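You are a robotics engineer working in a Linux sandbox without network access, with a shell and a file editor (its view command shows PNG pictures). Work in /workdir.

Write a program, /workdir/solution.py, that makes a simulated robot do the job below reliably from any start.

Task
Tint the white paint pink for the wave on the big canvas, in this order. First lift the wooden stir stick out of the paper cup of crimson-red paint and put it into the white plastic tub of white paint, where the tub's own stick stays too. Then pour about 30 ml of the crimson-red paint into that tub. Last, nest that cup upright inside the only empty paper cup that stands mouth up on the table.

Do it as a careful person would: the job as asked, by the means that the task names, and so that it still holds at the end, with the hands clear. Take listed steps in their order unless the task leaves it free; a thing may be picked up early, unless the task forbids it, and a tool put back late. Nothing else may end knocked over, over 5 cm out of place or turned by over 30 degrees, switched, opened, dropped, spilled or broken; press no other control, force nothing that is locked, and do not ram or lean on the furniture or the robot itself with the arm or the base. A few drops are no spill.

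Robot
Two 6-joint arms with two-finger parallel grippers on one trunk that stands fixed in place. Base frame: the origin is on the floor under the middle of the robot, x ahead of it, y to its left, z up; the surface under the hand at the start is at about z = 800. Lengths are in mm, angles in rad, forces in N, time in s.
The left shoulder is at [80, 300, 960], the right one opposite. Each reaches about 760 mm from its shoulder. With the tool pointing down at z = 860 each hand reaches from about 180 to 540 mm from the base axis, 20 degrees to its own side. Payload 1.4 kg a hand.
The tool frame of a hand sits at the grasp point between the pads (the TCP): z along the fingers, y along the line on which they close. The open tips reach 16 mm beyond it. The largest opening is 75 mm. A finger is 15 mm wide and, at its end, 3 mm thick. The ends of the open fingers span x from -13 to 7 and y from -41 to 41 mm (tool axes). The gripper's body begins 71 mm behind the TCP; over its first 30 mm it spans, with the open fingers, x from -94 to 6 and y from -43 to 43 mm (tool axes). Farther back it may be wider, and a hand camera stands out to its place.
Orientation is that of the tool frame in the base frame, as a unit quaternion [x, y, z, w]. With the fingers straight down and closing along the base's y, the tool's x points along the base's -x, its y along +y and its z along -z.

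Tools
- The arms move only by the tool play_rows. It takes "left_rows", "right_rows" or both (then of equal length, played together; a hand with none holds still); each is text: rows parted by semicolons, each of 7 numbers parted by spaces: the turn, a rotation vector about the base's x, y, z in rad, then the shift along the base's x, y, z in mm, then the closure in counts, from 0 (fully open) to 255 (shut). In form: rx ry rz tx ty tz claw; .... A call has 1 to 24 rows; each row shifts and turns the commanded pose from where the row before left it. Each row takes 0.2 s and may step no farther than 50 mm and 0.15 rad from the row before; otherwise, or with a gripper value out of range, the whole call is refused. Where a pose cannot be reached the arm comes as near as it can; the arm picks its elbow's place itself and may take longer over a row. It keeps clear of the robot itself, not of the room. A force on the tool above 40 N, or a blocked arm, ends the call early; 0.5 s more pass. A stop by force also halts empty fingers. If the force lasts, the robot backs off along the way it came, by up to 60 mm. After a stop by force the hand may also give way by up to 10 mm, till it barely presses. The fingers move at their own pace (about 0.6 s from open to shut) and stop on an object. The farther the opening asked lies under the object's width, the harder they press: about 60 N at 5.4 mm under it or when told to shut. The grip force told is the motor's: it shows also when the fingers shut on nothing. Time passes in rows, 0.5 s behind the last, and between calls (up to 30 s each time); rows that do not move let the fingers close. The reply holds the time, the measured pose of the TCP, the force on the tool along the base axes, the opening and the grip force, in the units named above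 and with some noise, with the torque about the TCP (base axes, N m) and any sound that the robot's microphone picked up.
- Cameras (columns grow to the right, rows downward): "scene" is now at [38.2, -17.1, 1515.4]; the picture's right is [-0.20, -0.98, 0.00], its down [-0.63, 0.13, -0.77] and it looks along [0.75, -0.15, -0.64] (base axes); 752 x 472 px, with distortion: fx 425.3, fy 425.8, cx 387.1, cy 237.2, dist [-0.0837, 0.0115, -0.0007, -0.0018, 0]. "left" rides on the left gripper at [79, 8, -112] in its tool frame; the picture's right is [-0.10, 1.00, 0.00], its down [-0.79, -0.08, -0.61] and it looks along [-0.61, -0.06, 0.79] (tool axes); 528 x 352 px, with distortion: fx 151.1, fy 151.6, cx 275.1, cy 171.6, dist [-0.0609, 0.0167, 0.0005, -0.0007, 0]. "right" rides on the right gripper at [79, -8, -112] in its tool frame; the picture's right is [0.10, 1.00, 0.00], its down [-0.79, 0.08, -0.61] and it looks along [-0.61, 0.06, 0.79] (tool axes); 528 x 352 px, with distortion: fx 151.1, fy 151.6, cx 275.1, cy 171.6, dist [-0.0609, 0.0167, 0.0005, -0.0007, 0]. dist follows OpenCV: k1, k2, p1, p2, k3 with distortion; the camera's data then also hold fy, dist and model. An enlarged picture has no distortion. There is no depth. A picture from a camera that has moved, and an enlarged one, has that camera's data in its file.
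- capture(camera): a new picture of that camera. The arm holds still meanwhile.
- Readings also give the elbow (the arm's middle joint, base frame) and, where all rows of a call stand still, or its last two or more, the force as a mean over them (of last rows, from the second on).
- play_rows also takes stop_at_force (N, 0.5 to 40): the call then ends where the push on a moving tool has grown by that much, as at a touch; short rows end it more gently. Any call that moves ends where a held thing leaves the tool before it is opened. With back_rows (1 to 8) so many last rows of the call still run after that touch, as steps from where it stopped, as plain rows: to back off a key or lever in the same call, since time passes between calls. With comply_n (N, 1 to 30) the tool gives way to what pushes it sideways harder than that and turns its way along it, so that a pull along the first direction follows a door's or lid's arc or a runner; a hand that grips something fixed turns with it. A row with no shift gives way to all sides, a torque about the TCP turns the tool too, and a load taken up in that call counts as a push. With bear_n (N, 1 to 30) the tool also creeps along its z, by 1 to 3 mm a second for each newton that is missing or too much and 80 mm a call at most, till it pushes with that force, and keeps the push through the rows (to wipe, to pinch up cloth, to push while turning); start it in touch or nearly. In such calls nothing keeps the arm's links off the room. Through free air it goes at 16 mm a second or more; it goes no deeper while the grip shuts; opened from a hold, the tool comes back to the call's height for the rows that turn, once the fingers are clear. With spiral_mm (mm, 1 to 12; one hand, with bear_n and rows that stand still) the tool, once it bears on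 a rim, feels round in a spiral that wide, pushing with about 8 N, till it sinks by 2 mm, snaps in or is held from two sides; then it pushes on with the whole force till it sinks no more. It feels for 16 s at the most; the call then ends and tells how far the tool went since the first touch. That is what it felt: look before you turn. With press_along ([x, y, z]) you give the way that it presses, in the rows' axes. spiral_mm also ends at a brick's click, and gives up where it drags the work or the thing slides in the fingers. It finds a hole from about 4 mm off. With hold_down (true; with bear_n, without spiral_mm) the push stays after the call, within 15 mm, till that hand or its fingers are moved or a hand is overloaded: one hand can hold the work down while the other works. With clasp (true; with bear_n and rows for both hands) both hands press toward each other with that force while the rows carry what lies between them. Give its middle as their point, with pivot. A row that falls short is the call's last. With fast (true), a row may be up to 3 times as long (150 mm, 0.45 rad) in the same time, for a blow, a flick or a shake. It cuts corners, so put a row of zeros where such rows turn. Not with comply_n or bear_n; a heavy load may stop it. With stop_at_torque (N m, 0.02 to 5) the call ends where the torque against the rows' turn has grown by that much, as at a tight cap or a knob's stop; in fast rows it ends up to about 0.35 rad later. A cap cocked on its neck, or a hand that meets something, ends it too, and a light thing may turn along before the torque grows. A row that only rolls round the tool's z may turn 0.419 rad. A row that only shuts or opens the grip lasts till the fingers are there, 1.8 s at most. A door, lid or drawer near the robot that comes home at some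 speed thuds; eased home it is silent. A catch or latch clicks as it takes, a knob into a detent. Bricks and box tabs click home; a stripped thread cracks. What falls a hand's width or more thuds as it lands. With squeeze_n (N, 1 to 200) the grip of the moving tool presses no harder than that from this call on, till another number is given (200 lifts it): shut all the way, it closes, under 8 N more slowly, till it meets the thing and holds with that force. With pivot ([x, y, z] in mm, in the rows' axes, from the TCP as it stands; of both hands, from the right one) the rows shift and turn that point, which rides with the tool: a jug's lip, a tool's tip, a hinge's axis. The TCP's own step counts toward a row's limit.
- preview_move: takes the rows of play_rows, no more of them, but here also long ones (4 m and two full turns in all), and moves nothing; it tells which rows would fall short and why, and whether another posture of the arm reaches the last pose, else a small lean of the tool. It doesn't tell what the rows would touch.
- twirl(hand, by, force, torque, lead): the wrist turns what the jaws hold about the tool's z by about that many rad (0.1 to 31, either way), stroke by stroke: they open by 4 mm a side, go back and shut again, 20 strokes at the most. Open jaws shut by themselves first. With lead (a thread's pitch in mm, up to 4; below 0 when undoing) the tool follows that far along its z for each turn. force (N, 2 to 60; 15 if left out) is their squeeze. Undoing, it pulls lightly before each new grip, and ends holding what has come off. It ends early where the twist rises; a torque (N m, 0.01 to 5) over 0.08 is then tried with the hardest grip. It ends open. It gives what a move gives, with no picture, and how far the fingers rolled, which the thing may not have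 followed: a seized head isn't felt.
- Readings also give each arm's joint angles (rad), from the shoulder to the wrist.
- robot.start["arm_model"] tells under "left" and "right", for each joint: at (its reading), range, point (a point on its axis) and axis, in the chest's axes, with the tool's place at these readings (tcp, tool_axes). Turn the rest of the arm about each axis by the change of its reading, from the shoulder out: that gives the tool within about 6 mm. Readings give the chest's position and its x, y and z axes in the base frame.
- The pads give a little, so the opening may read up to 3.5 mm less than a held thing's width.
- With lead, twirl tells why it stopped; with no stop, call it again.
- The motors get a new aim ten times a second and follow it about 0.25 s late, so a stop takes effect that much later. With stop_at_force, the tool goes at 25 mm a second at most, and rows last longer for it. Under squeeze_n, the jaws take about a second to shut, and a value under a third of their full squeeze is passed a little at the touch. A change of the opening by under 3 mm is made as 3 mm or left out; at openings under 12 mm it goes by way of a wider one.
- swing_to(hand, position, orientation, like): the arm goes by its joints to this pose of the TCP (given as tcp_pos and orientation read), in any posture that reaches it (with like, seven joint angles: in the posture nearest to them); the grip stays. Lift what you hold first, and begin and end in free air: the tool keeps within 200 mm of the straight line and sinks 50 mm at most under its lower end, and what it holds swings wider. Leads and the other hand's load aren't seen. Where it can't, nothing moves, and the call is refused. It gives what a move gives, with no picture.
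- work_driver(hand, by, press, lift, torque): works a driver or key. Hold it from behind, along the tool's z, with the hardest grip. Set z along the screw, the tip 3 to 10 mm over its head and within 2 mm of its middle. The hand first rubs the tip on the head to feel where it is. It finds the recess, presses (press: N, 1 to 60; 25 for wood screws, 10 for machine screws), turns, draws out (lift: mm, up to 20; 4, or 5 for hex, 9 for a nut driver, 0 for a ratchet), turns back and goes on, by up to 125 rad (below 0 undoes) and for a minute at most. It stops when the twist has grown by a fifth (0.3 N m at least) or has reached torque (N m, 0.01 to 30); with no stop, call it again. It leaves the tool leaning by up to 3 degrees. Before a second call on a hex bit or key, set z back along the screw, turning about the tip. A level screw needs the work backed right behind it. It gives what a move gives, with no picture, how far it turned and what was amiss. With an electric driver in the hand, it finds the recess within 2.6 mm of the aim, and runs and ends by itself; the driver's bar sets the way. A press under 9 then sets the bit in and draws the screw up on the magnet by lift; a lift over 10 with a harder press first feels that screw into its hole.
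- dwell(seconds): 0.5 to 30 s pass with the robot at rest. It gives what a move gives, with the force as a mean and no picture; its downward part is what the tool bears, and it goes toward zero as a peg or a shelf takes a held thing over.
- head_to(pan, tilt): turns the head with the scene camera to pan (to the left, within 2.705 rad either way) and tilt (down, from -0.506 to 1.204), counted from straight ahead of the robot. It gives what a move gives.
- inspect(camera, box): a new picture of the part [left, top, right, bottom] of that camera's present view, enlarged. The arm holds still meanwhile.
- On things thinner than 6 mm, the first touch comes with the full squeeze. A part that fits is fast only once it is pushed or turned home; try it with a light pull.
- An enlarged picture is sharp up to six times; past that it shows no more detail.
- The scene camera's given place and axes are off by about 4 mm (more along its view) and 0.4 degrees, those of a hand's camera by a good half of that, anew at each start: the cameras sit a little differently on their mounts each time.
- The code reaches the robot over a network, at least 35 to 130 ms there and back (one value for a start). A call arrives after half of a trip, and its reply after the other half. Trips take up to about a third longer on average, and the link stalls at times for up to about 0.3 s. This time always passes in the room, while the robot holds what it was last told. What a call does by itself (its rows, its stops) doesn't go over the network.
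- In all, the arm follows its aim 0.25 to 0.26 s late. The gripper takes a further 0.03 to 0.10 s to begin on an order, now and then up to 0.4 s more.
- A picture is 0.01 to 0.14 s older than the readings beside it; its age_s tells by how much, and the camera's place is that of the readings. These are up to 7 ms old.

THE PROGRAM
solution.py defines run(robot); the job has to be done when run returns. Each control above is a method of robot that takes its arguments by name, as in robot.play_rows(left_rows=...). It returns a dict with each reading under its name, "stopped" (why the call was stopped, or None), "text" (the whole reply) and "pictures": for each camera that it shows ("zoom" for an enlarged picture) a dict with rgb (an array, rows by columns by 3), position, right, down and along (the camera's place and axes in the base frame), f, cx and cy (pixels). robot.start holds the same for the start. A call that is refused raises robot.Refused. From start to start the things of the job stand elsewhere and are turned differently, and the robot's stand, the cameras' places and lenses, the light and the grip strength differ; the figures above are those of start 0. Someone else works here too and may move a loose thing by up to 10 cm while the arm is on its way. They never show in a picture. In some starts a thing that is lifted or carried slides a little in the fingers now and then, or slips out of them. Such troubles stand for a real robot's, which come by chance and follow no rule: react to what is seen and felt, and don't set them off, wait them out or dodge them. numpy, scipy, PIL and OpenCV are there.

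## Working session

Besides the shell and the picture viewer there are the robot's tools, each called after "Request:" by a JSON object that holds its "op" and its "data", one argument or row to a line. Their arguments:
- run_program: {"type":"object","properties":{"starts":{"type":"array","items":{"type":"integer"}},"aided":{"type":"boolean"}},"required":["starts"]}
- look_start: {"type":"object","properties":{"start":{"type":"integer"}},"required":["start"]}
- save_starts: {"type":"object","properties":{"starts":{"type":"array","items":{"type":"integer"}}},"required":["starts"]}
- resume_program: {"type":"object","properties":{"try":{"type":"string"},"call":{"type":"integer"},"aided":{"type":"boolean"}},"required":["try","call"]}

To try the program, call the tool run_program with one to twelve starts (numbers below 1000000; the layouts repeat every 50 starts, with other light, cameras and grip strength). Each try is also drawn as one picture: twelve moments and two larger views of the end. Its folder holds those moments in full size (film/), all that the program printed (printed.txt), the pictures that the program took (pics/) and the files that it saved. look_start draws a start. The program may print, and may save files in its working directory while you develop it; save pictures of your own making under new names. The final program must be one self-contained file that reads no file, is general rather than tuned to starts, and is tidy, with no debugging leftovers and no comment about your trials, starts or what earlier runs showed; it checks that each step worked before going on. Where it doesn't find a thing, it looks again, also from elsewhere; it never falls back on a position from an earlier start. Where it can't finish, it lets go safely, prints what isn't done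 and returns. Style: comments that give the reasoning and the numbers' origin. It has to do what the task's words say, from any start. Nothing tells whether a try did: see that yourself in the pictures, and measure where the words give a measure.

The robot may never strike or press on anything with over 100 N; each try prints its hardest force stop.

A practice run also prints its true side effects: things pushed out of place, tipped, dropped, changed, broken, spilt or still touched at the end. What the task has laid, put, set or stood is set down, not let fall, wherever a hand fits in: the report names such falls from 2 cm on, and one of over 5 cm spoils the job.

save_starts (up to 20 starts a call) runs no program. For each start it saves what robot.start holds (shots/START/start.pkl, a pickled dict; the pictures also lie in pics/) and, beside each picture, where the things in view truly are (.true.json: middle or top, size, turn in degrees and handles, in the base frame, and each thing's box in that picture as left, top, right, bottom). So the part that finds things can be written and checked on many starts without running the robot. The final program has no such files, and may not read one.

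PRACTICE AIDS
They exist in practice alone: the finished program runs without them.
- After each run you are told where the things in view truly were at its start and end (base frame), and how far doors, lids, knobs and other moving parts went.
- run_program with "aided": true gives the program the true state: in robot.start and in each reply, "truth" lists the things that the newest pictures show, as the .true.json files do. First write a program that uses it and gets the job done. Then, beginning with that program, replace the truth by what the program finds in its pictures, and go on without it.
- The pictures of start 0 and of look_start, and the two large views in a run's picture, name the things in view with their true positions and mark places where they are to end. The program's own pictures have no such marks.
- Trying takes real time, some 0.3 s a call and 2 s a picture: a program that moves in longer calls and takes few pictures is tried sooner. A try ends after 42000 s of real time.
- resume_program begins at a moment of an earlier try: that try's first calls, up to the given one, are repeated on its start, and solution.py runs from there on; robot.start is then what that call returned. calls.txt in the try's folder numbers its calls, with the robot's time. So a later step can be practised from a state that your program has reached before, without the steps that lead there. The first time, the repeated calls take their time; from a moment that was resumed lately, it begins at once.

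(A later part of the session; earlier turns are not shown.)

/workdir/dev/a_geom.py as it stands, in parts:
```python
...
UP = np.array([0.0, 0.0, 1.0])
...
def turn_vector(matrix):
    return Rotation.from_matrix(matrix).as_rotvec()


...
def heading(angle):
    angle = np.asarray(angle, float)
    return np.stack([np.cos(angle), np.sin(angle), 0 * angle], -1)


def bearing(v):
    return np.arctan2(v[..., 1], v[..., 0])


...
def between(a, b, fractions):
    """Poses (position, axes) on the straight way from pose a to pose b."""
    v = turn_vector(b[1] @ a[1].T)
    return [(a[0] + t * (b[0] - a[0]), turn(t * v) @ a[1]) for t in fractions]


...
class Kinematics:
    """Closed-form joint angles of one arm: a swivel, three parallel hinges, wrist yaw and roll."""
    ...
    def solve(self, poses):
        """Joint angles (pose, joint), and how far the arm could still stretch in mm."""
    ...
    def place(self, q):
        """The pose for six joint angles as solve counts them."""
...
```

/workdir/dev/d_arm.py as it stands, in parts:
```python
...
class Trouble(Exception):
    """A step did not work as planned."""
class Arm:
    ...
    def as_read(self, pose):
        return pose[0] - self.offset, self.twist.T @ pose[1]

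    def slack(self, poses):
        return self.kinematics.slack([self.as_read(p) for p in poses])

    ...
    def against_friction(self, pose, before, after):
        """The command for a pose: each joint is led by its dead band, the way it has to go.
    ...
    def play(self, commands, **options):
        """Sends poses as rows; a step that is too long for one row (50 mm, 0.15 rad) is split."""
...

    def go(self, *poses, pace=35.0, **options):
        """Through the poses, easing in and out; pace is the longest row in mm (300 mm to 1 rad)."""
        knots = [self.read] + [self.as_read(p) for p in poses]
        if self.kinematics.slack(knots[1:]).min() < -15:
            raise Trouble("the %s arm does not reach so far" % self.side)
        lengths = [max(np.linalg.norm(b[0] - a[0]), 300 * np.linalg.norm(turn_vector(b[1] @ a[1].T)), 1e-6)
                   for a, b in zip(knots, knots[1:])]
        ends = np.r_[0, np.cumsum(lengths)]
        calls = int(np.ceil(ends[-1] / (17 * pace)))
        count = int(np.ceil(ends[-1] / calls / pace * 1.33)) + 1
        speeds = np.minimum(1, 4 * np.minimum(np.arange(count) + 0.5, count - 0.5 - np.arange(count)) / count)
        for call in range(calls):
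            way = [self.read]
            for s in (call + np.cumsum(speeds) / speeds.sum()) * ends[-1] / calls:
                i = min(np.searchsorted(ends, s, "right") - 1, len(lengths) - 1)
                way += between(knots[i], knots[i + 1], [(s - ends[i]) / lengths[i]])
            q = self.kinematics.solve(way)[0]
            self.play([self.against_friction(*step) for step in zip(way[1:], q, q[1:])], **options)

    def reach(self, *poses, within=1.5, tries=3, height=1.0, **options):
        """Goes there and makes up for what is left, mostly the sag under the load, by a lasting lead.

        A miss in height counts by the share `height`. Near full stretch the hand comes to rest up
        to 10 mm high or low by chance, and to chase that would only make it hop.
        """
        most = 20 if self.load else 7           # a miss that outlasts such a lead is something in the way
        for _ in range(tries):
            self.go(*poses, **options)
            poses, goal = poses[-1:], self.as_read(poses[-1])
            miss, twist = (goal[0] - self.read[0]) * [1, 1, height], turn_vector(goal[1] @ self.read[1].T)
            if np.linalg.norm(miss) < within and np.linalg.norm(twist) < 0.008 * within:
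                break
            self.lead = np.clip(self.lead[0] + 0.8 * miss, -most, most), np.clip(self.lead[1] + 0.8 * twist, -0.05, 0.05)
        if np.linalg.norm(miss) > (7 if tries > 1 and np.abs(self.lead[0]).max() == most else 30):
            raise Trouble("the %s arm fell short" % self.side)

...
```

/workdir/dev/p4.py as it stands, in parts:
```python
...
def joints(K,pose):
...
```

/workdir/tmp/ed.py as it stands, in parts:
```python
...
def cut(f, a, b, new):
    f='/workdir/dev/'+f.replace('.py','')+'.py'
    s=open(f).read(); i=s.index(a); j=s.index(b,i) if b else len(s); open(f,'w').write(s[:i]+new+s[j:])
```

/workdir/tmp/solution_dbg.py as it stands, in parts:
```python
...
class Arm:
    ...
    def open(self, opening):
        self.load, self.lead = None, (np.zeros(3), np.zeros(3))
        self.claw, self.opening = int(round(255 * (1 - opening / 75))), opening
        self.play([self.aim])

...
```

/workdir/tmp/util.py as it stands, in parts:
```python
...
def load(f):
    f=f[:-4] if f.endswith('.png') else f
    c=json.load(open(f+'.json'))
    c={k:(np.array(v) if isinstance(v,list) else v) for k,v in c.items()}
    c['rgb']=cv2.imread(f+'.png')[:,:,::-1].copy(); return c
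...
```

Request:
{"op": "resume_program", "data": {
  "try": "039_start53",
  "call": 159,
  "aided": true
}}

```text
start 53: the program crashed; ended at 199 s after 1 calls; force stops 0; side effects: magenta cup is still touched; picture: runs/040_start53/film.png
truly, at the start (base frame, mm): magenta stir stick middle [625.0, -112.0, 867.0], turned 148.0 degrees; white paint tub middle [460.0, -185.0, 854.0], turned 90.0 degrees; magenta paint cup middle [643.0, -123.0, 839.0], turned 90.0 degrees; empty paper cup middle [759.0, 79.0, 839.0], turned -49.0 degrees; white stir stick middle [457.0, -176.0, 861.0], turned 109.0 degrees; upturned paper cup middle [604.0, -228.0, 839.0], turned -50.0 degrees; airbrush trigger middle [462.0, -35.0, 811.0], slid to -0.0 (shut 0.0, open 3.0); airbrush middle [472.0, -8.0, 808.0], turned 179.0 degrees; blue stir stick middle [708.0, -68.0, 867.0], turned -173.0 degrees; blue paint cup middle [729.0, -66.0, 839.0], turned 90.0 degrees; large wet canvas middle [800.0, -500.0, 893.0], turned 90.0 degrees
truly, at the end (base frame, mm): magenta stir stick middle [469.0, -165.0, 865.0], turned 130.0 degrees; white paint tub middle [460.0, -185.0, 854.0], turned 90.0 degrees; magenta paint cup middle [702.0, 76.0, 939.0], turned 100.0 degrees; empty paper cup middle [759.0, 79.0, 839.0], turned -49.0 degrees; blue stir stick middle [707.0, -66.0, 866.0], turned -176.0 degrees; blue paint cup middle [729.0, -66.0, 839.0], turned 90.0 degrees; violet stir stick middle [834.0, -82.0, 867.0], turned 167.0 degrees; violet paint cup middle [855.0, -87.0, 839.0], turned 90.0 degrees; airbrush middle [472.0, -8.0, 808.0], turned 179.0 degrees; airbrush trigger middle [462.0, -35.0, 811.0], slid to -0.0 (shut 0.0, open 3.0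); purple stir stick middle [939.0, -105.0, 866.0], turned 154.0 degrees; white stir stick middle [457.0, -177.0, 862.0], turned 110.0 degrees; upturned paper cup middle [604.0, -228.0, 839.0], turned -50.0 degrees; purple paint cup middle [959.0, -114.0, 839.0], turned 90.0 degrees; upturned paper cup middle [1010.0, -214.0, 839.0], turned -91.0 degrees
truly, parts that move: airbrush trigger slides from 0 (shut) to 3 (open) mm: -0 at the start, -0 to -0 on the way, -0 at the end
start 199.2 [705.6, 69.1, 1038.1] [-11.7, 3.8, -5.1] [0.33, 0.974, 0.0, 0.581, 0.422, 1.538, 0.101] ([703.0, 76.0, 937.0], 8)
Traceback (most recent call last):
  File "solution.py", line 8, in run
    show('cap', robot.capture(camera='left'))
    ~~~~^^^^^^^^^^^^^^^^^^^^^^^^^^^^^^^^^^^^^
  File "solution.py", line 4, in show
    print(tag, r['time'], r['left_tcp_pos'], r['left_force'], r['left_joint angles'], cup and (cup[0]['centre'], cup[0]['tilt']))
               ~^^^^^^^^
KeyError: 'time'
```

```bash
cd /workdir && sed -i "s/print(tag, r\['time'\], r\['left_tcp_pos'\], r\['left_force'\], r\['left_joint angles'\],/print(tag, r.get('time'), r.get('left_tcp_pos'), r.get('left_force'), r.get('left_joint angles'),/" solution.py && cat solution.py
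```

```text
import numpy as np
def show(tag, r):
    cup = [t for t in r.get('truth') or [] if isinstance(t, dict) and t.get('name') == 'magenta paint cup']
    print(tag, r.get('time'), r.get('left_tcp_pos'), r.get('left_force'), r.get('left_joint angles'), cup and (cup[0]['centre'], cup[0]['tilt']))
def run(robot):
    show('start', robot.start)
    for i in range(5):
        show('cap', robot.capture(camera='left'))
    for i in range(4):
        show('dwell', robot.dwell(seconds=0.5))
    rows = '; '.join('0 0 0 %f %f 0 255' % (-65 * s, 23 * s) for s in (0.07, 0.2, 0.23, 0.23, 0.2, 0.07))
    show('back', robot.play_rows(left_rows=rows))
    for i in range(10):
        show('cap', robot.capture(camera='left'))
    for i in range(3):
        show('dwell', robot.dwell(seconds=0.5))
```

Request:
{"op": "resume_program", "data": {
  "try": "039_start53",
  "call": 159,
  "aided": true
}}

```text
start 53: the program ran to its end; ended at 210 s after 23 calls; force stops 0; side effects: magenta cup is still touched; picture: runs/041_start53/film.png
truly, at the start (base frame, mm): magenta stir stick middle [625.0, -112.0, 867.0], turned 148.0 degrees; white paint tub middle [460.0, -185.0, 854.0], turned 90.0 degrees; magenta paint cup middle [643.0, -123.0, 839.0], turned 90.0 degrees; empty paper cup middle [759.0, 79.0, 839.0], turned -49.0 degrees; white stir stick middle [457.0, -176.0, 861.0], turned 109.0 degrees; upturned paper cup middle [604.0, -228.0, 839.0], turned -50.0 degrees; airbrush trigger middle [462.0, -35.0, 811.0], slid to -0.0 (shut 0.0, open 3.0); airbrush middle [472.0, -8.0, 808.0], turned 179.0 degrees; blue stir stick middle [708.0, -68.0, 867.0], turned -173.0 degrees; blue paint cup middle [729.0, -66.0, 839.0], turned 90.0 degrees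; large wet canvas middle [800.0, -500.0, 893.0], turned 90.0 degrees
truly, at the end (base frame, mm): magenta stir stick middle [469.0, -165.0, 865.0], turned 130.0 degrees; white paint tub middle [460.0, -185.0, 854.0], turned 90.0 degrees; magenta paint cup middle [658.0, 94.0, 960.0], turned 100.0 degrees; empty paper cup middle [759.0, 79.0, 839.0], turned -49.0 degrees; blue stir stick middle [707.0, -66.0, 866.0], turned -176.0 degrees; blue paint cup middle [729.0, -66.0, 839.0], turned 90.0 degrees; airbrush middle [472.0, -8.0, 808.0], turned 179.0 degrees; violet stir stick middle [834.0, -82.0, 867.0], turned 167.0 degrees; airbrush trigger middle [462.0, -35.0, 811.0], slid to -0.0 (shut 0.0, open 3.0); violet paint cup middle [855.0, -87.0, 839.0], turned 90.0 degrees; white stir stick middle [457.0, -177.0, 862.0], turned 110.0 degrees; upturned paper cup middle [604.0, -228.0, 839.0], turned -50.0 degrees; purple stir stick middle [939.0, -105.0, 866.0], turned 154.0 degrees; purple paint cup middle [959.0, -114.0, 839.0], turned 90.0 degrees
truly, parts that move: airbrush trigger slides from 0 (shut) to 3 (open) mm: -0 at the start, -0 to -0 on the way, -0 at the end
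start 199.2 [705.6, 69.1, 1038.1] [-11.7, 3.8, -5.1] [0.33, 0.974, 0.0, 0.581, 0.422, 1.538, 0.101] ([703.0, 76.0, 937.0], 8)
cap None None None None ([702.0, 76.0, 938.0], 8)
cap None None None None ([703.0, 76.0, 943.0], 8)
cap None None None None ([704.0, 76.0, 948.0], 7)
cap None None None None ([705.0, 75.0, 951.0], 7)
cap None None None None ([706.0, 75.0, 955.0], 7)
dwell 200.8 [705.4, 69.3, 1040.7] [-13.4, 4.6, -4.0] [0.33, 0.974, 0.0, 0.567, 0.433, 1.538, 0.101] ([711.0, 73.0, 984.0], 5)
dwell 201.8 [705.5, 69.3, 1040.8] [-13.5, 4.0, -3.9] [0.328, 0.974, 0.0, 0.567, 0.433, 1.538, 0.101] ([711.0, 73.0, 984.0], 5)
dwell 202.9 [705.5, 69.4, 1040.8] [-12.5, 4.3, -3.3] [0.328, 0.974, 0.0, 0.567, 0.433, 1.538, 0.101] ([711.0, 73.0, 984.0], 5)
dwell 204.1 [705.6, 69.4, 1040.8] [-12.2, 3.6, -4.1] [0.328, 0.976, 0.0, 0.567, 0.433, 1.538, 0.101] ([711.0, 74.0, 984.0], 5)
back 205.9 [644.5, 91.8, 1013.7] [11.7, -3.9, 2.3] [0.326, 0.621, 0.0, 1.244, 0.169, 1.539, 0.101] ([679.0, 86.0, 1028.0], 7)
cap None None None None ([680.0, 86.0, 1027.0], 7)
cap None None None None ([680.0, 86.0, 1025.0], 7)
cap None None None None ([679.0, 87.0, 1020.0], 7)
cap None None None None ([678.0, 87.0, 1016.0], 7)
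cap None None None None ([677.0, 87.0, 1012.0], 6)
cap None None None None ([676.0, 88.0, 1008.0], 6)
cap None None None None ([675.0, 88.0, 1004.0], 6)
cap None None None None ([673.0, 89.0, 998.0], 6)
cap None None None None ([672.0, 89.0, 994.0], 5)
cap None None None None ([670.0, 90.0, 990.0], 5)
dwell 208.1 [644.8, 91.8, 1014.1] [9.9, -4.9, 0.8] [0.326, 0.62, 0.0, 1.253, 0.159, 1.539, 0.101] ([658.0, 93.0, 960.0], 6)
dwell 209.1 [644.8, 91.8, 1014.1] [10.6, -3.6, 1.3] [0.326, 0.62, 0.0, 1.253, 0.159, 1.539, 0.101] ([658.0, 93.0, 960.0], 6)
dwell 210.2 [644.8, 91.9, 1014.2] [10.4, -4.1, 0.2] [0.326, 0.618, 0.0, 1.253, 0.157, 1.539, 0.101] ([658.0, 93.0, 960.0], 6)
```

```bash
cd /workdir && cat > tmp/creep.py <<'EOF'
import re, json, glob, numpy as np
np.set_printoptions(suppress=True, precision=0, linewidth=200)
rows=[]
for d in sorted(glob.glob('runs/03[6-9]_start*')):
    try: calls={int(l.split()[0]):l.split()[3] for l in open(d+'/calls.txt') if l.split() and l.split()[0].isdigit()}
    except Exception as e: continue
    J={}
    for l in open(d+'/joints.txt'):
        j=json.loads(l); J[j['n']]=j
    T={}
    for l in open(d+'/log.txt'):
        m=re.match(r'\s*(\d+)\s+TRUTH magenta paint cup \[(.*?)\]',l)
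        if m: T[int(m[1])]=np.array(eval(m[2]))
    cur=None; at={}
    for n in sorted(calls):
        cur=T.get(n,cur); at[n]=cur
    for n,j in J.items():
        if j['load']!='cup' or at.get(n) is None: continue
        k=n+1; dw=None
        while calls.get(k) in('dwell','inspect'):
            if calls[k]=='dwell': dw=k
            k+=1
        if dw: rows.append((d[5:],n,j['rows'],at[n]-at[dw],np.subtract(j['read'],j['before'])*1000/j['rows'],j['stretch'][1]))
rows.sort(key=lambda r:-abs(r[3][2]))
for r in rows[:40]: print(*r[:5],round(r[5]))
print(len(rows))
EOF
python3 tmp/creep.py
```

```text
Traceback (most recent call last):
  File "/workdir/tmp/creep.py", line 8, in <module>
    for l in open(d+'/joints.txt'):
             ~~~~^^^^^^^^^^^^^^^^^
FileNotFoundError: [Errno 2] No such file or directory: 'runs/036_start27/joints.txt'
```

```bash
cd /workdir && sed -i "s#runs/03\[6-9\]_start\*#runs/03[7-9]_start*#" tmp/creep.py && python3 tmp/creep.py
```

```text
Traceback (most recent call last):
  File "/workdir/tmp/creep.py", line 8, in <module>
    for l in open(d+'/joints.txt'):
             ~~~~^^^^^^^^^^^^^^^^^
FileNotFoundError: [Errno 2] No such file or directory: 'runs/037_start32/joints.txt'
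```

```bash
cd /workdir && ls -d runs/03[5-9]* | tr '\n' ' '; ls runs/*/joints.txt | tr '\n' ' '; sed -i "s#    J={}#    J={}\n    if not glob.glob(d+'/joints.txt'): continue#" tmp/creep.py && python3 tmp/creep.py
```

```text
runs/035_start21 runs/035_start24 runs/035_start25 runs/035_start27 runs/036_start27 runs/036_start28 runs/036_start29 runs/036_start31 runs/036_start32 runs/036_start34 runs/036_start35 runs/036_start36 runs/036_start39 runs/037_start32 runs/037_start50 runs/037_start60 runs/037_start65 runs/037_start70 runs/037_start71 runs/037_start79 runs/037_start83 runs/037_start87 runs/037_start88 runs/038_start104 runs/038_start110 runs/038_start120 runs/038_start137 runs/038_start138 runs/038_start70 runs/039_start160 runs/039_start170 runs/039_start187 runs/039_start188 runs/039_start51 runs/039_start53 runs/039_start55 runs/039_start56 runs/039_start57 runs/039_start58 runs/039_start59 runs/039_start61 runs/038_start104/joints.txt runs/038_start110/joints.txt runs/038_start120/joints.txt runs/038_start137/joints.txt runs/038_start138/joints.txt runs/038_start70/joints.txt runs/039_start160/joints.txt runs/039_start170/joints.txt runs/039_start187/joints.txt runs/039_start188/joints.txt runs/039_start51/joints.txt runs/039_start53/joints.txt runs/039_start55/joints.txt runs/039_start56/joints.txt runs/039_start57/joints.txt runs/039_start58/joints.txt runs/039_start59/joints.txt runs/039_start61/joints.txt 039_start53 162 6 [20. -7. 68.] [ -0. -64. 116. -47.   1.   1.] 67
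038_start70 202 3 [-2.  0. -9.] [ -0.  12. -24.  16.   2.  -0.] 3
038_start70 181 6 [ 2. -1.  7.] [  7. -68. 116. -46. -29.  21.] 67
038_start104 155 3 [0. 0. 3.] [-1.  4. -2.  4.  3. -0.] 26
038_start138 125 7 [-1. -1. -3.] [-10. -11.  -0.  14.  25.  42.] 114
039_start53 137 2 [-1. -1.  3.] [-1.  4.  5. -9.  7. 11.] 66
039_start55 157 2 [-2.  0. -2.] [  1. -18.  39. -10.  -2.  -0.] 5
038_start104 87 16 [0. 0. 0.] [ 11.   5.  -8.   4. -30. -37.] 87
038_start104 90 4 [0. 0. 0.] [  2.  17. -22.  17.  -4.  -1.] 75
038_start104 110 2 [0. 0. 0.] [  2.   2.   5. -10.  -6. -10.] 79
038_start104 118 2 [0. 0. 0.] [ 1.  0.  3. -9. -5. -9.] 80
038_start104 130 6 [0. 0. 0.] [-10. -10.  -9.  27.  30.  47.] 73
038_start104 137 7 [0. 0. 0.] [ -7. -75. 133. -58.   7.   2.] 85
038_start104 143 2 [0. 0. 0.] [ 2.  3. -6.  3. -3.  0.] 28
038_start104 146 6 [0. 0. 0.] [  1.  31. -48.  18.  -2.  -1.] 9
038_start104 151 2 [0. 0. 0.] [ 0.  0. -3. -3. -1.  0.] 20
038_start110 86 18 [0. 0. 0.] [-10.   6.  -8.   3.  26.  38.] 75
038_start110 90 2 [0. 0. 0.] [ 2.  0. -9.  1. -4. -5.] 80
038_start110 114 2 [0. 0. 0.] [-2.  4. -0. -8.  7. 12.] 84
038_start110 118 2 [0. 0. 0.] [-1.  3. -0. -4.  5.  9.] 84
038_start110 124 7 [0. 0. 0.] [  9. -13.  -3.  22. -26. -47.] 81
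038_start110 131 10 [0. 0. 0.] [  4. -67. 113. -42. -21.  13.] 128
038_start110 138 2 [0. 0. 0.] [  3.  -7.  28. -16.   3.   2.] 6
038_start110 143 2 [0. 0. 0.] [-1. -5.  6. -4.  0. -2.] 6
038_start110 147 2 [0. 0. 0.] [ -0.  10. -13.   4.   4.  -0.] 6
038_start110 151 5 [0. 0. 0.] [-1. -5. 13. -0. -2. -0.] 6
038_start120 125 15 [0. 0. 0.] [  9.   5. -11.   5. -28. -35.] 30
038_start120 128 4 [0. 0. 0.] [-1.  8. -2.  3. -2.  2.] 29
038_start120 150 2 [0. 0. 0.] [  2.   4.  -1.  -6.  -5. -11.] 41
038_start120 158 2 [0. 0. 0.] [  2.   2.  -3.  -6.  -8. -10.] 41
038_start120 166 7 [0. 0. 0.] [-9. -9. -2. 18. 29. 42.] 39
038_start120 173 6 [0. 0. 0.] [  8. -73. 128. -54. -30.  18.] 80
038_start120 178 15 [0. 0. 0.] [ -3.  34. -51.  15.  14.  -5.] 9
038_start120 183 2 [0. 0. 0.] [ 2. -2. 17. -6. -6.  1.] 8
038_start120 188 2 [0. 0. 0.] [-0. 11. -9.  3. -0.  2.] 5
038_start120 192 3 [0. 0. 0.] [-1.  6. -6.  2.  2. -4.] 4
038_start137 84 16 [0. 0. 0.] [-10.   3.  -5.   3.  25.  39.] 108
038_start137 87 4 [0. 0. 0.] [ -0.   8.   5. -10.  -3.  -7.] 111
038_start137 107 2 [0. 0. 0.] [-2.  1. -1. -2.  5. 10.] 102
038_start137 113 2 [0. 0. 0.] [ -2.   5.   5. -11.   7.   9.] 104
181
```

Request:
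{"op": "save_starts", "data": {
  "starts": [53]
}}

```text
shots/53: start.pkl, pics/000_scene.true.json, pics/000_right.true.json, pics/000_left.true.json
```

```bash
cd /workdir && cat dev/a_geom.py > solution.py && cat >> solution.py <<'EOF'

import pickle
np.set_printoptions(suppress=True, precision=0, linewidth=200)
def cup(r):
    return np.array([t for t in r['truth'] if isinstance(t, dict) and t.get('name') == 'magenta paint cup'][0]['centre'])
def run(robot):
    K = Kinematics(pickle.load(open('/workdir/shots/53/start.pkl', 'rb')), 'left')
    def read(r): return np.array(r['left_tcp_pos']), Rotation.from_quat(r['left_orientation']).as_matrix()
    r = robot.dwell(seconds=2)
    q = [K.solve([read(r)])[0][0]]
    def move(dq, n, ease=True, tag=''):
        s = np.minimum(1, 4 * np.minimum(np.arange(n) + 0.5, n - 0.5 - np.arange(n)) / n) if ease else np.ones(n)
        s = np.r_[0, np.cumsum(s) / s.sum()]
        P = [K.place(q[0] + t * np.array(dq)) for t in s]
        q[0] = q[0] + dq
        rows = '; '.join(' '.join('%.5f' % v for v in np.r_[turn_vector(b[1] @ a[1].T), b[0] - a[0]]) + ' 255' for a, b in zip(P, P[1:]))
        a = robot.play_rows(left_rows=rows); b = robot.dwell(seconds=2.5)
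        print(tag, np.array(dq) * 1000, n, 'creep', cup(a) - cup(b), 'read', read(a)[0] - read(b)[0], 'rest', cup(b) - read(b)[0], 'F', np.array(a['left_force']), a['stopped'] or '')
    move([0, -0.35, 0.35, 0, 0, 0], 16, tag='up')
    for n in (10, 5):
        for j, d in ((1, -0.2), (2, -0.3), (3, -0.3)):
            for sg in (1, -1):
                dq = np.zeros(6); dq[j] = d * sg
                move(dq, n)
    for n in (24, 12, 6):
        move([0, -0.35, 0.66, -0.28, 0, 0], n)
        move([0, 0.35, -0.66, 0.28, 0, 0], n)
EOF
```

```text
(no output)
```

Request:
{"op": "resume_program", "data": {
  "try": "039_start53",
  "call": 159,
  "aided": true
}}

```text
start 53: the program ran to its end; ended at 310 s after 39 calls; force stops 0; side effects: magenta cup is still touched; picture: runs/043_start53/film.png
truly, at the start (base frame, mm): magenta stir stick middle [625.0, -112.0, 867.0], turned 148.0 degrees; white paint tub middle [460.0, -185.0, 854.0], turned 90.0 degrees; magenta paint cup middle [643.0, -123.0, 839.0], turned 90.0 degrees; empty paper cup middle [759.0, 79.0, 839.0], turned -49.0 degrees; white stir stick middle [457.0, -176.0, 861.0], turned 109.0 degrees; upturned paper cup middle [604.0, -228.0, 839.0], turned -50.0 degrees; airbrush trigger middle [462.0, -35.0, 811.0], slid to -0.0 (shut 0.0, open 3.0); airbrush middle [472.0, -8.0, 808.0], turned 179.0 degrees; blue stir stick middle [708.0, -68.0, 867.0], turned -173.0 degrees; blue paint cup middle [729.0, -66.0, 839.0], turned 90.0 degrees; large wet canvas middle [800.0, -500.0, 893.0], turned 90.0 degrees
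truly, at the end (base frame, mm): magenta stir stick middle [469.0, -165.0, 865.0], turned 130.0 degrees; white paint tub middle [460.0, -185.0, 854.0], turned 90.0 degrees; magenta paint cup middle [662.0, 94.0, 1048.0], turned 100.0 degrees; empty paper cup middle [759.0, 79.0, 839.0], turned -49.0 degrees; blue stir stick middle [707.0, -66.0, 866.0], turned -176.0 degrees; blue paint cup middle [729.0, -66.0, 839.0], turned 90.0 degrees; white stir stick middle [457.0, -177.0, 862.0], turned 110.0 degrees; violet stir stick middle [834.0, -82.0, 867.0], turned 167.0 degrees; airbrush middle [472.0, -8.0, 808.0], turned 179.0 degrees; airbrush trigger middle [462.0, -35.0, 811.0], slid to -0.0 (shut 0.0, open 3.0); violet paint cup middle [855.0, -87.0, 839.0], turned 90.0 degrees; upturned paper cup middle [604.0, -228.0, 839.0], turned -50.0 degrees; purple stir stick middle [939.0, -105.0, 866.0], turned 154.0 degrees; purple paint cup middle [959.0, -114.0, 839.0], turned 90.0 degrees
truly, parts that move: airbrush trigger slides from 0 (shut) to 3 (open) mm: -0 at the start, -0 to -0 on the way, -0 at the end
up [   0. -350.  350.    0.    0.    0.] 16 creep [0. 0. 0.] read [ 0. -0.  0.] rest [ 14.   1. -54.] F [ 8. -3.  2.] 
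 [   0. -200.    0.    0.    0.    0.] 10 creep [1. 0. 0.] read [0. 0. 0.] rest [ 23.  -1. -54.] F [ 7. -2.  4.] 
 [  0. 200.   0.   0.   0.   0.] 10 creep [0. 0. 0.] read [ 0.  0. -0.] rest [ 15.   2. -53.] F [-5.  1. -2.] 
 [   0.    0. -300.    0.    0.    0.] 10 creep [ 0.  0. -1.] read [ 0. -0. -0.] rest [ 27.  -3. -54.] F [-5.  3. -4.] 
 [  0.   0. 300.   0.   0.   0.] 10 creep [0. 0. 0.] read [ 0.  0. -0.] rest [ 14.   2. -54.] F [-3.  1. -4.] 
 [   0.    0.    0. -300.    0.    0.] 10 creep [ 0.  0. -1.] read [-0.  0. -0.] rest [ 27.  -1. -55.] F [10. -4.  3.] 
 [  0.   0.   0. 300.   0.   0.] 10 creep [0. 0. 0.] read [-0.  0. -0.] rest [ 15.   4. -54.] F [-3.  0. -3.] 
 [   0. -200.    0.    0.    0.    0.] 5 creep [0. 0. 0.] read [ 0. -0. -0.] rest [ 23.  -1. -54.] F [ 1.  0. -1.] 
 [  0. 200.   0.   0.   0.   0.] 5 creep [0. 0. 0.] read [-0. -0. -0.] rest [ 16.   3. -53.] F [-12.   4.  -6.] 
 [   0.    0. -300.    0.    0.    0.] 5 creep [0. 0. 0.] read [-0. -0. -1.] rest [ 27.  -1. -54.] F [-9.  2. -8.] 
 [  0.   0. 300.   0.   0.   0.] 5 creep [0. 0. 0.] read [0. 0. 0.] rest [ 14.   3. -54.] F [ 6. -2.  4.] 
 [   0.    0.    0. -300.    0.    0.] 5 creep [ 0.  0. -1.] read [-0. -1. -2.] rest [ 28.  -1. -55.] F [-9.  4. -6.] 
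 [  0.   0.   0. 300.   0.   0.] 5 creep [ 0.  0. -1.] read [-0. -0. -1.] rest [ 15.   3. -53.] F [-12.   3.  -6.] 
 [   0. -350.  660. -280.    0.    0.] 24 creep [0. 0. 1.] read [0. 0. 0.] rest [ 14.   1. -53.] F [ 6. -2.  1.] 
 [   0.  350. -660.  280.    0.    0.] 24 creep [0. 0. 0.] read [ 0.  0. -0.] rest [ 16.   3. -53.] F [-12.   4.  -6.] 
 [   0. -350.  660. -280.    0.    0.] 12 creep [0. 0. 0.] read [ 0.  0. -0.] rest [ 14.   2. -53.] F [ 5. -2.  2.] 
 [   0.  350. -660.  280.    0.    0.] 12 creep [0. 1. 0.] read [-0.  0. -0.] rest [ 15.   3. -53.] F [-7.  3. -5.] 
 [   0. -350.  660. -280.    0.    0.] 6 creep [0. 0. 0.] read [0. 0. 0.] rest [ 14.   2. -53.] F [ 6. -3.  1.] 
 [   0.  350. -660.  280.    0.    0.] 6 creep [0. 0. 0.] read [-0.  0. -0.] rest [ 15.   2. -53.] F [-9.  3. -5.]
```

```bash
cd /workdir && cat dev/a_geom.py > solution.py && cat >> solution.py <<'EOF'

import pickle
np.set_printoptions(suppress=True, precision=0, linewidth=200)
def cup(r):
    return np.array([t for t in r['truth'] if isinstance(t, dict) and t.get('name') == 'magenta paint cup'][0]['centre'])
def run(robot):
    S = pickle.load(open('/workdir/shots/53/start.pkl', 'rb')); K = Kinematics(S, 'left')
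    print(S['arm_model']['left']['range'], K.crook, K.upper, K.fore)
    def read(r): return np.array(r['left_tcp_pos']), Rotation.from_quat(r['left_orientation']).as_matrix()
    r = robot.dwell(seconds=2)
    cur = [(np.array([709., 70., 1035.]), read(r)[1])]
    out = heading(0.33 - 0.66)
    out = heading(bearing(cur[0][0] - K.swivel))
    def at(slack, z):
        P = [(cur[0][0] * [1, 1, 0] + z * UP + d * out, cur[0][1]) for d in np.arange(-200, 200, 0.5)]
        return P[np.argmin(np.abs(K.solve(P)[1] - slack))]
    def move(goal, n, tag=''):
        s = np.minimum(1, 4 * np.minimum(np.arange(n) + 0.5, n - 0.5 - np.arange(n)) / n)
        s = np.r_[0, np.cumsum(s) / s.sum()]
        P = between(cur[0], goal, s); cur[0] = goal
        rows = '; '.join('0 0 0 ' + ' '.join('%.5f' % v for v in b[0] - a[0]) + ' 255' for a, b in zip(P, P[1:]))
        a = robot.play_rows(left_rows=rows); b = robot.dwell(seconds=2.5)
        print(tag, n, 'creep', cup(a) - cup(b), 'r-c', read(a)[0] - goal[0], 'read', read(a)[0] - read(b)[0], 'rest', cup(b) - read(b)[0], 'el %.3f' % a['left_joint angles'][3], a['stopped'] or '', [k for k in a if 'reach' in k])
    move(at(70, 1090), 20)
    for n in (6, 18):
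        for s in (20, 12, 9, 7, 5):
            move(at(s, 1090), n, 'out %d' % s)
            move(at(70, 1090), n, '  back')
EOF
```

```text
(no output)
```

Request:
{"op": "resume_program", "data": {
  "try": "039_start53",
  "call": 159,
  "aided": true
}}

```text
start 53: the program ran to its end; ended at 332 s after 43 calls; force stops 0; side effects: magenta cup is still touched; picture: runs/044_start53/film.png
truly, at the start (base frame, mm): magenta stir stick middle [625.0, -112.0, 867.0], turned 148.0 degrees; white paint tub middle [460.0, -185.0, 854.0], turned 90.0 degrees; magenta paint cup middle [643.0, -123.0, 839.0], turned 90.0 degrees; empty paper cup middle [759.0, 79.0, 839.0], turned -49.0 degrees; white stir stick middle [457.0, -176.0, 861.0], turned 109.0 degrees; upturned paper cup middle [604.0, -228.0, 839.0], turned -50.0 degrees; airbrush trigger middle [462.0, -35.0, 811.0], slid to -0.0 (shut 0.0, open 3.0); airbrush middle [472.0, -8.0, 808.0], turned 179.0 degrees; blue stir stick middle [708.0, -68.0, 867.0], turned -173.0 degrees; blue paint cup middle [729.0, -66.0, 839.0], turned 90.0 degrees; large wet canvas middle [800.0, -500.0, 893.0], turned 90.0 degrees
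truly, at the end (base frame, mm): magenta stir stick middle [469.0, -165.0, 865.0], turned 130.0 degrees; white paint tub middle [460.0, -185.0, 854.0], turned 90.0 degrees; magenta paint cup middle [623.0, 108.0, 1025.0], turned 100.0 degrees; empty paper cup middle [759.0, 79.0, 839.0], turned -49.0 degrees; blue stir stick middle [707.0, -66.0, 866.0], turned -176.0 degrees; blue paint cup middle [729.0, -66.0, 839.0], turned 90.0 degrees; airbrush middle [472.0, -8.0, 808.0], turned 179.0 degrees; airbrush trigger middle [462.0, -35.0, 811.0], slid to -0.0 (shut 0.0, open 3.0); white stir stick middle [457.0, -177.0, 862.0], turned 110.0 degrees; violet stir stick middle [834.0, -82.0, 867.0], turned 167.0 degrees; violet paint cup middle [855.0, -87.0, 839.0], turned 90.0 degrees; upturned paper cup middle [604.0, -228.0, 839.0], turned -50.0 degrees; purple stir stick middle [939.0, -105.0, 866.0], turned 154.0 degrees
truly, parts that move: airbrush trigger slides from 0 (shut) to 3 (open) mm: -0 at the start, -0 to -0 on the way, -0 at the end
[[-2.58309, 3.01942], [-1.53589, 2.05949], [0.0, 0.0], [0.03491, 3.05433], [-1.53589, 1.53589], [0.03491, 3.10669], [-2.05949, 2.05949]] 0.24029848108947927 263.99054907325745 252.22422564059934
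 20 creep [0. 0. 0.] r-c [ -1.  -0. -12.] read [-0. -0.  0.] rest [ 15.   1. -53.] el 1.285  []
out 20 6 creep [ 0.  0. -1.] r-c [-4.  2. -5.] read [-0. -0. -1.] rest [ 14.   3. -54.] el 0.827  []
  back 6 creep [ 0.  0. -1.] r-c [ -1.  -0. -15.] read [0. 0. 0.] rest [ 14.   2. -53.] el 1.292  []
out 12 6 creep [ -4.   1. -21.] r-c [-4.  2. -3.] read [-0. -1.  0.] rest [ 13.   4. -54.] el 0.716  []
  back 6 creep [ 4. -2. 10.] r-c [  1.  -1. -10.] read [ 1. -0.  1.] rest [ 15.   2. -53.] el 1.276  []
out 9 6 creep [ -4.   1. -34.] r-c [-3.  2.  6.] read [ 1. -0.  0.] rest [ 12.   4. -55.] el 0.642  []
  back 6 creep [10. -3. 34.] r-c [-0.  0. -7.] read [ 1. -0.  3.] rest [ 15.   1. -53.] el 1.278  []
out 7 6 creep [ -4.   1. -31.] r-c [-3.  3.  4.] read [ 1. -0.  4.] rest [ 11.   4. -56.] el 0.620  []
  back 6 creep [12. -3. 39.] r-c [-0.  0. -6.] read [ 1. -0.  3.] rest [ 15.   1. -53.] el 1.272  []
out 5 6 creep [ -2.   1. -31.] r-c [-3.  2.  8.] read [0. 0. 4.] rest [  8.   6. -57.] el 0.543  []
  back 6 creep [15. -5. 69.] r-c [ -2.   1. -17.] read [-1.  0. -2.] rest [ 15.   2. -53.] el 1.281  []
out 20 18 creep [0. 0. 0.] r-c [-4.  2.  1.] read [ 0.  0. -0.] rest [ 15.   2. -54.] el 0.824  []
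  back 18 creep [ 0. -1.  0.] r-c [ -1.   0. -13.] read [ 0. -0.  0.] rest [ 15.   2. -53.] el 1.288  []
out 12 18 creep [0. 0. 0.] r-c [-3.  3.  1.] read [ 0.  0. -0.] rest [ 13.   4. -55.] el 0.698  []
  back 18 creep [0. 0. 0.] r-c [ -1.   0. -12.] read [0. 0. 0.] rest [ 15.   2. -52.] el 1.288  []
out 9 18 creep [ 0.  0. -2.] r-c [-3.  2. -2.] read [ 0.  0. -2.] rest [ 12.   5. -55.] el 0.649  []
  back 18 creep [ 0. -1.  0.] r-c [ -0.   1. -13.] read [ 0. -0.  0.] rest [ 15.   2. -53.] el 1.288  []
out 7 18 creep [-1.  1. -9.] r-c [-3.  1.  0.] read [ 0. -0.  0.] rest [ 10.   5. -57.] el 0.585  []
  back 18 creep [0. 0. 0.] r-c [ -1.   0. -12.] read [0. 0. 0.] rest [ 15.   2. -53.] el 1.286  []
out 5 18 creep [ -5.   2. -35.] r-c [-3.  3. -4.] read [-0.  0. -4.] rest [  8.   5. -58.] el 0.555  []
  back 18 creep [0. 0. 0.] r-c [ -1.   1. -12.] read [ 0. -0.  0.] rest [ 15.   2. -52.] el 1.290  []
```

```bash
cd /workdir && cp -r dev dev_bak4 && cat tmp/ed.py && cd tmp && python3 - <<'EOF'
from ed import *
cut('d_arm', '    def go(self, *poses', '    def reach(self', '''    def go(self, *poses, pace=35.0):
        """Through the poses, easing in and out; pace is the longest row in mm (300 mm to 1 rad).

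        Near full stretch the hand strays up or down from its readings, by up to 70 mm, when one
        over the root of the stretch left changes by more than 0.025 a row; there the rows are short.
        """
        knots = [self.read] + [self.as_read(p) for p in poses]
        if self.kinematics.slack(knots[1:]).min() < -15:
            raise Trouble("the %s arm does not reach so far" % self.side)
        path, lengths = knots[:1], []
        for a, b in zip(knots, knots[1:]):
            length = max(np.linalg.norm(b[0] - a[0]), 300 * np.linalg.norm(turn_vector(b[1] @ a[1].T)), 1e-6)
            parts = int(length / 4) + 1
            path += between(a, b, np.arange(1, parts + 1) / parts)
            lengths += [length / parts / pace] * parts
        lengths = np.maximum(lengths, np.abs(np.diff(self.kinematics.solve(path)[1].clip(4) ** -0.5)) / 0.014)
        ends = np.r_[0, np.cumsum(lengths)]
        calls = int(np.ceil(ends[-1] / 17))
        count = int(np.ceil(ends[-1] / calls * 1.33)) + 1
        speeds = np.minimum(1, 4 * np.minimum(np.arange(count) + 0.5, count - 0.5 - np.arange(count)) / count)
        for call in range(calls):
            way = [self.read]
            for s in (call + np.cumsum(speeds) / speeds.sum()) * ends[-1] / calls:
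                i = min(np.searchsorted(ends, s, "right") - 1, len(lengths) - 1)
                way += between(path[i], path[i + 1], [(s - ends[i]) / lengths[i]])
            q = self.kinematics.solve(way)[0]
            self.play([self.against_friction(*step) for step in zip(way[1:], q, q[1:])])

''')
EOF
cd ..; grep -n "def go" -A3 dev/d_arm.py | head; grep -n "def reach" dev/d_arm.py; grep -v NOTE runs/039_start53/log.txt | cut -c1-200 | grep -n -B6 "TROUBLE.*moved"; cat dev/c_space.py
```

```text
def sub(f, a, b, n=1):
    f='/workdir/dev/'+f.replace('.py','')+'.py'
    s=open(f).read(); assert s.count(a)>=1, (f,a); s=s.replace(a,b) if n==0 else s.replace(a,b,n); open(f,'w').write(s)
def cut(f, a, b, new):
    f='/workdir/dev/'+f.replace('.py','')+'.py'
    s=open(f).read(); i=s.index(a); j=s.index(b,i) if b else len(s); open(f,'w').write(s[:i]+new+s[j:])
110:    def go(self, *poses, pace=35.0):
111-        """Through the poses, easing in and out; pace is the longest row in mm (300 mm to 1 rad).
112-
113-        Near full stretch the hand strays up or down from its readings, by up to 70 mm, when one
138:    def reach(self, *poses, within=1.5, tries=3, height=1.0, **options):
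43- 49    TRUTH magenta stir stick [469.0, -165.0, 865.0] 131.0 56 [803.0, 928.0]
44- 51 reach l [ 320.  430. 1040.] az10 p45 miss [-0.9 -0.6 -1.7] tw [0.1 0.3 0.1] lead [0.7 0.5 1.4] slack 140
45- 58 survey [('other', [714.0, -66.0], [184.0], 38.6, 0), ('empty', [745.0, 77.0], [], 26.8, 0), ('red', [631.0, -121.0], [], 39.4, 0), ('other', [837.0, -87.0], [166.0], 40.4, 0), ('other', [937.0, -1
46- 58 survey [('other', [714.0, -66.0], [184.0], 38.6, 0), ('empty', [745.0, 77.0], [], 26.8, 0), ('red', [631.0, -121.0], [], 39.4, 0), ('other', [837.0, -87.0], [166.0], 40.4, 0), ('other', [937.0, -1
47- 58 survey [('other', [714.0, -66.0], [184.0], 38.6, 0), ('empty', [745.0, 77.0], [], 26.8, 0), ('red', [631.0, -121.0], [], 39.4, 0), ('other', [837.0, -87.0], [166.0], 40.4, 0), ('other', [937.0, -1
48- 60 reach l [552.8 -85.2 988.5] az-24 p28 miss [-0.   0.7  0.6] tw [-0.1  0.1 -0.1] lead [0. 0. 0.] slack 50
49: 61 TROUBLE 61 the red pot was moved
50- 64 reach l [ 320.  430. 1040.] az10 p45 miss [0.7 0.1 0.4] tw [ 0.1  0.1 -0. ] lead [0. 0. 0.] slack 139
51- 71 survey [('other', [714.0, -66.0], [184.0], 38.6, 0), ('empty', [745.0, 77.0], [], 26.7, 0), ('red', [631.0, -121.0], [], 39.4, 0), ('other', [837.0, -87.0], [166.0], 40.3, 0), ('other', [937.0, -1
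52- 71 survey [('other', [714.0, -66.0], [184.0], 38.6, 0), ('empty', [745.0, 77.0], [], 26.7, 0), ('red', [631.0, -121.0], [], 39.4, 0), ('other', [837.0, -87.0], [166.0], 40.3, 0), ('other', [937.0, -1
53- 73 reach l [552.8 -85.2 988.5] az-24 p28 miss [0.3 0.7 0.3] tw [-0.1  0.  -0. ] lead [0. 0. 0.] slack 51
54: 74 TROUBLE 74 the red pot was moved


# ---------------------------------------------------------------- keeping clear

@lru_cache
def hand_balls(side, opening):
    """The hand as balls (x, y, z, radius) in its tool frame.

    The fingers are three-cornered plates: a straight edge on the camera's side, the other edge
    rising at 37 degrees, 3 mm thick at the tip and 23 mm at the root (side views of the hand).
    """
    balls = []
    for z in np.linspace(14, -68, 9):
        thick, top = 3 + 0.26 * (16 - z), (-3 - 0.75 * (16 - z) if z > -55 else -94)
        for x in np.linspace(5, top + 2, 2 + int((5 - top) / 25)):
            balls += [(x, way * (opening / 2 + y), z, 2) for way in (1, -1) for y in (1.5, thick - 1.5)]
    balls += [(x, y, z, 10) for x in (-4, -44, -84) for y in (-33, -11, 11, 33) for z in (-81, -91)]
    balls += [(-44, 0, z, 30) for z in (-105, -125, -145)] + [(-44, 0, z, 40) for z in (-170, -205, -240)]
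    y = 8 if side == "left" else -8
    balls += [(x, y, -122, 7) for x in range(-10, 80, 10)] + [(87, y, -122, 17)]     # stalk and camera
    return np.array(balls, float)


def to_rod(a, b, points):
    along = np.clip((points - a) @ (b - a) / np.dot(b - a, b - a), 0, 1)
    return np.linalg.norm(points - a - along[..., None] * (b - a), axis=-1) - STICK_W / 2


def to_block(aside, above):
    """Distance to an upright block from how far a point is beside it and over its top."""
    return np.where((aside > 0) & (above > 0), np.hypot(aside, above), np.maximum(aside, above))


def to_pot(points, base, r0, r1, height, hollow):
    h = points[..., 2] - base[2]
    aside = np.linalg.norm(points[..., :2] - base[:2], axis=-1) - (r0 + (r1 - r0) * np.clip(h / height, 0, 1))
    return to_block(np.abs(aside + 4) - 4 if hollow else aside, h - height)


def clearance(obstacles, poses, balls):
    """For each pose, the least gap in mm between the balls carried by it and the obstacles."""
    p, axes = np.array([q[0] for q in poses]), np.array([q[1] for q in poses])
    points = p[:, None] + balls[:, :3] @ axes.transpose(0, 2, 1)
    return (np.min([distance(points) for distance in obstacles], 0) - balls[:, 3]).min(1)


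class Pot:
    """A cup or the tub where the head camera saw it, with the azimuths toward which its sticks lean."""

    def __init__(self, kind, base):
        self.kind, self.base, self.leans, self.level = kind, base, [], None
        tub = kind == "tub"
        self.height, self.radii = (TUB_H, (47.0, 60.0)) if tub else (CUP_H, (26.0, 37.0))
        self.rest, self.fit = (STICK_IN_TUB, fit_tub) if tub else (STICK_IN_CUP, fit_cup)

    def ball(self):
        """Middle and radius of what a picture of it has to show."""
        return self.base + 0.7 * self.height * UP, self.height

    def share_shown(self, view):
        """How much of its outline that view would show."""
        eye = view["position"]
        outline = tub_outline if self.kind == "tub" else standing_cup_outline(eye, self.base, UP)
        return shows(view, np.concatenate([curve[0] for curve in outline(eye, self.base, UP)])).mean()

    def wall(self, points):
        return to_pot(points, self.base, *self.radii, self.height, self.kind == "tub")

    def sticks(self):
        return [partial(to_rod, *stick_ends(self.base, lean, self.rest)) for lean in self.leans]


class Room:
    """The table as the head camera sees it now. Its frame is the one in which all is planned."""

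    def __init__(self, robot, canvas=None):
        self.robot = robot
        self.view = dict(robot.capture(camera="scene")["pictures"]["scene"])
        self.canvas = canvas or find_canvas(self.view)
        self.pots = []
        for foot in cup_guesses(self.view):
            if to_rectangle(foot, *self.canvas, CANVAS_SIZE) > 0:       # the others bear the canvas
                self.examine(Pot("other", foot))
        tub = Pot("tub", tub_guess(self.view))
        self.examine(tub)
        self.clutter = clutter_map(self.view, tub.base)

    def zoom(self, pot):
        """An enlarged picture of a pot, where its foot is in it, and the share seen of its outline."""
        view = enlarge(self.robot, "scene", self.view, *pot.ball())
        base, _, seen = pot.fit(view, pot.base, lean=1e-4)
        return view, base, seen

    def examine(self, pot):
        """Adds a pot. One that is half hidden or stands mouth down stays just a thing to keep off."""
        view, base, seen = self.zoom(pot)
        clear = seen > 0.65 and abs(base[2] - TABLE) < 25
        if clear:
            # The camera's place is some mm off along its view: the table's height sets that right.
            pot.base = on_level(view, project(view, base + 50 * UP), TABLE + 50) - 50 * UP
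            pot.seen, pot.leans = base, stick_leans(view, base, pot.rest)
        if clear and pot.kind == "tub":
            pot.level, pot.wood = tub_level(view, base), wood_area(view, base)
        elif clear and (inner := inner_cup(view, base)) is not None:
            pot.kind, pot.leans = "nested " + content(view, inner), []
            pot.height += NESTED
        elif clear:
            pot.kind, pot.leans = content(view, base), pot.leans[:1]
            pot.level = cup_level(view, base)
        if (clear or pot.kind != "tub") and all(np.linalg.norm(pot.base - other.base) > 45 for other in self.pots):
            self.pots.append(pot)

    def find(self, kind):
        return next((pot for pot in self.pots if pot.kind == kind), None)

    def standing(self, but=None):
        """Distance functions of the canvas, the pots and their sticks."""
        things = [lambda p: to_block(to_rectangle(p, *self.canvas, CANVAS_SIZE), p[..., 2] - CANVAS_TOP)]
        return things + [d for pot in self.pots if pot is not but for d in [pot.wall, *pot.sticks()]]

    def from_clutter(self, points):
        cells = np.round((points - MAP[0, 0])[..., :2] / MAP_STEP).astype(int).clip(0, np.array(MAP.shape[:2]) - 1)
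        return self.clutter[cells[..., 0], cells[..., 1]]

    def everything(self, but=None):
        """The same, with the table and what lies on it."""
        return self.standing(but) + [lambda p: p[..., 2] - TABLE,
                                     lambda p: to_block(self.from_clutter(p) - 8, p[..., 2] - CLUTTER_TOP)]
```

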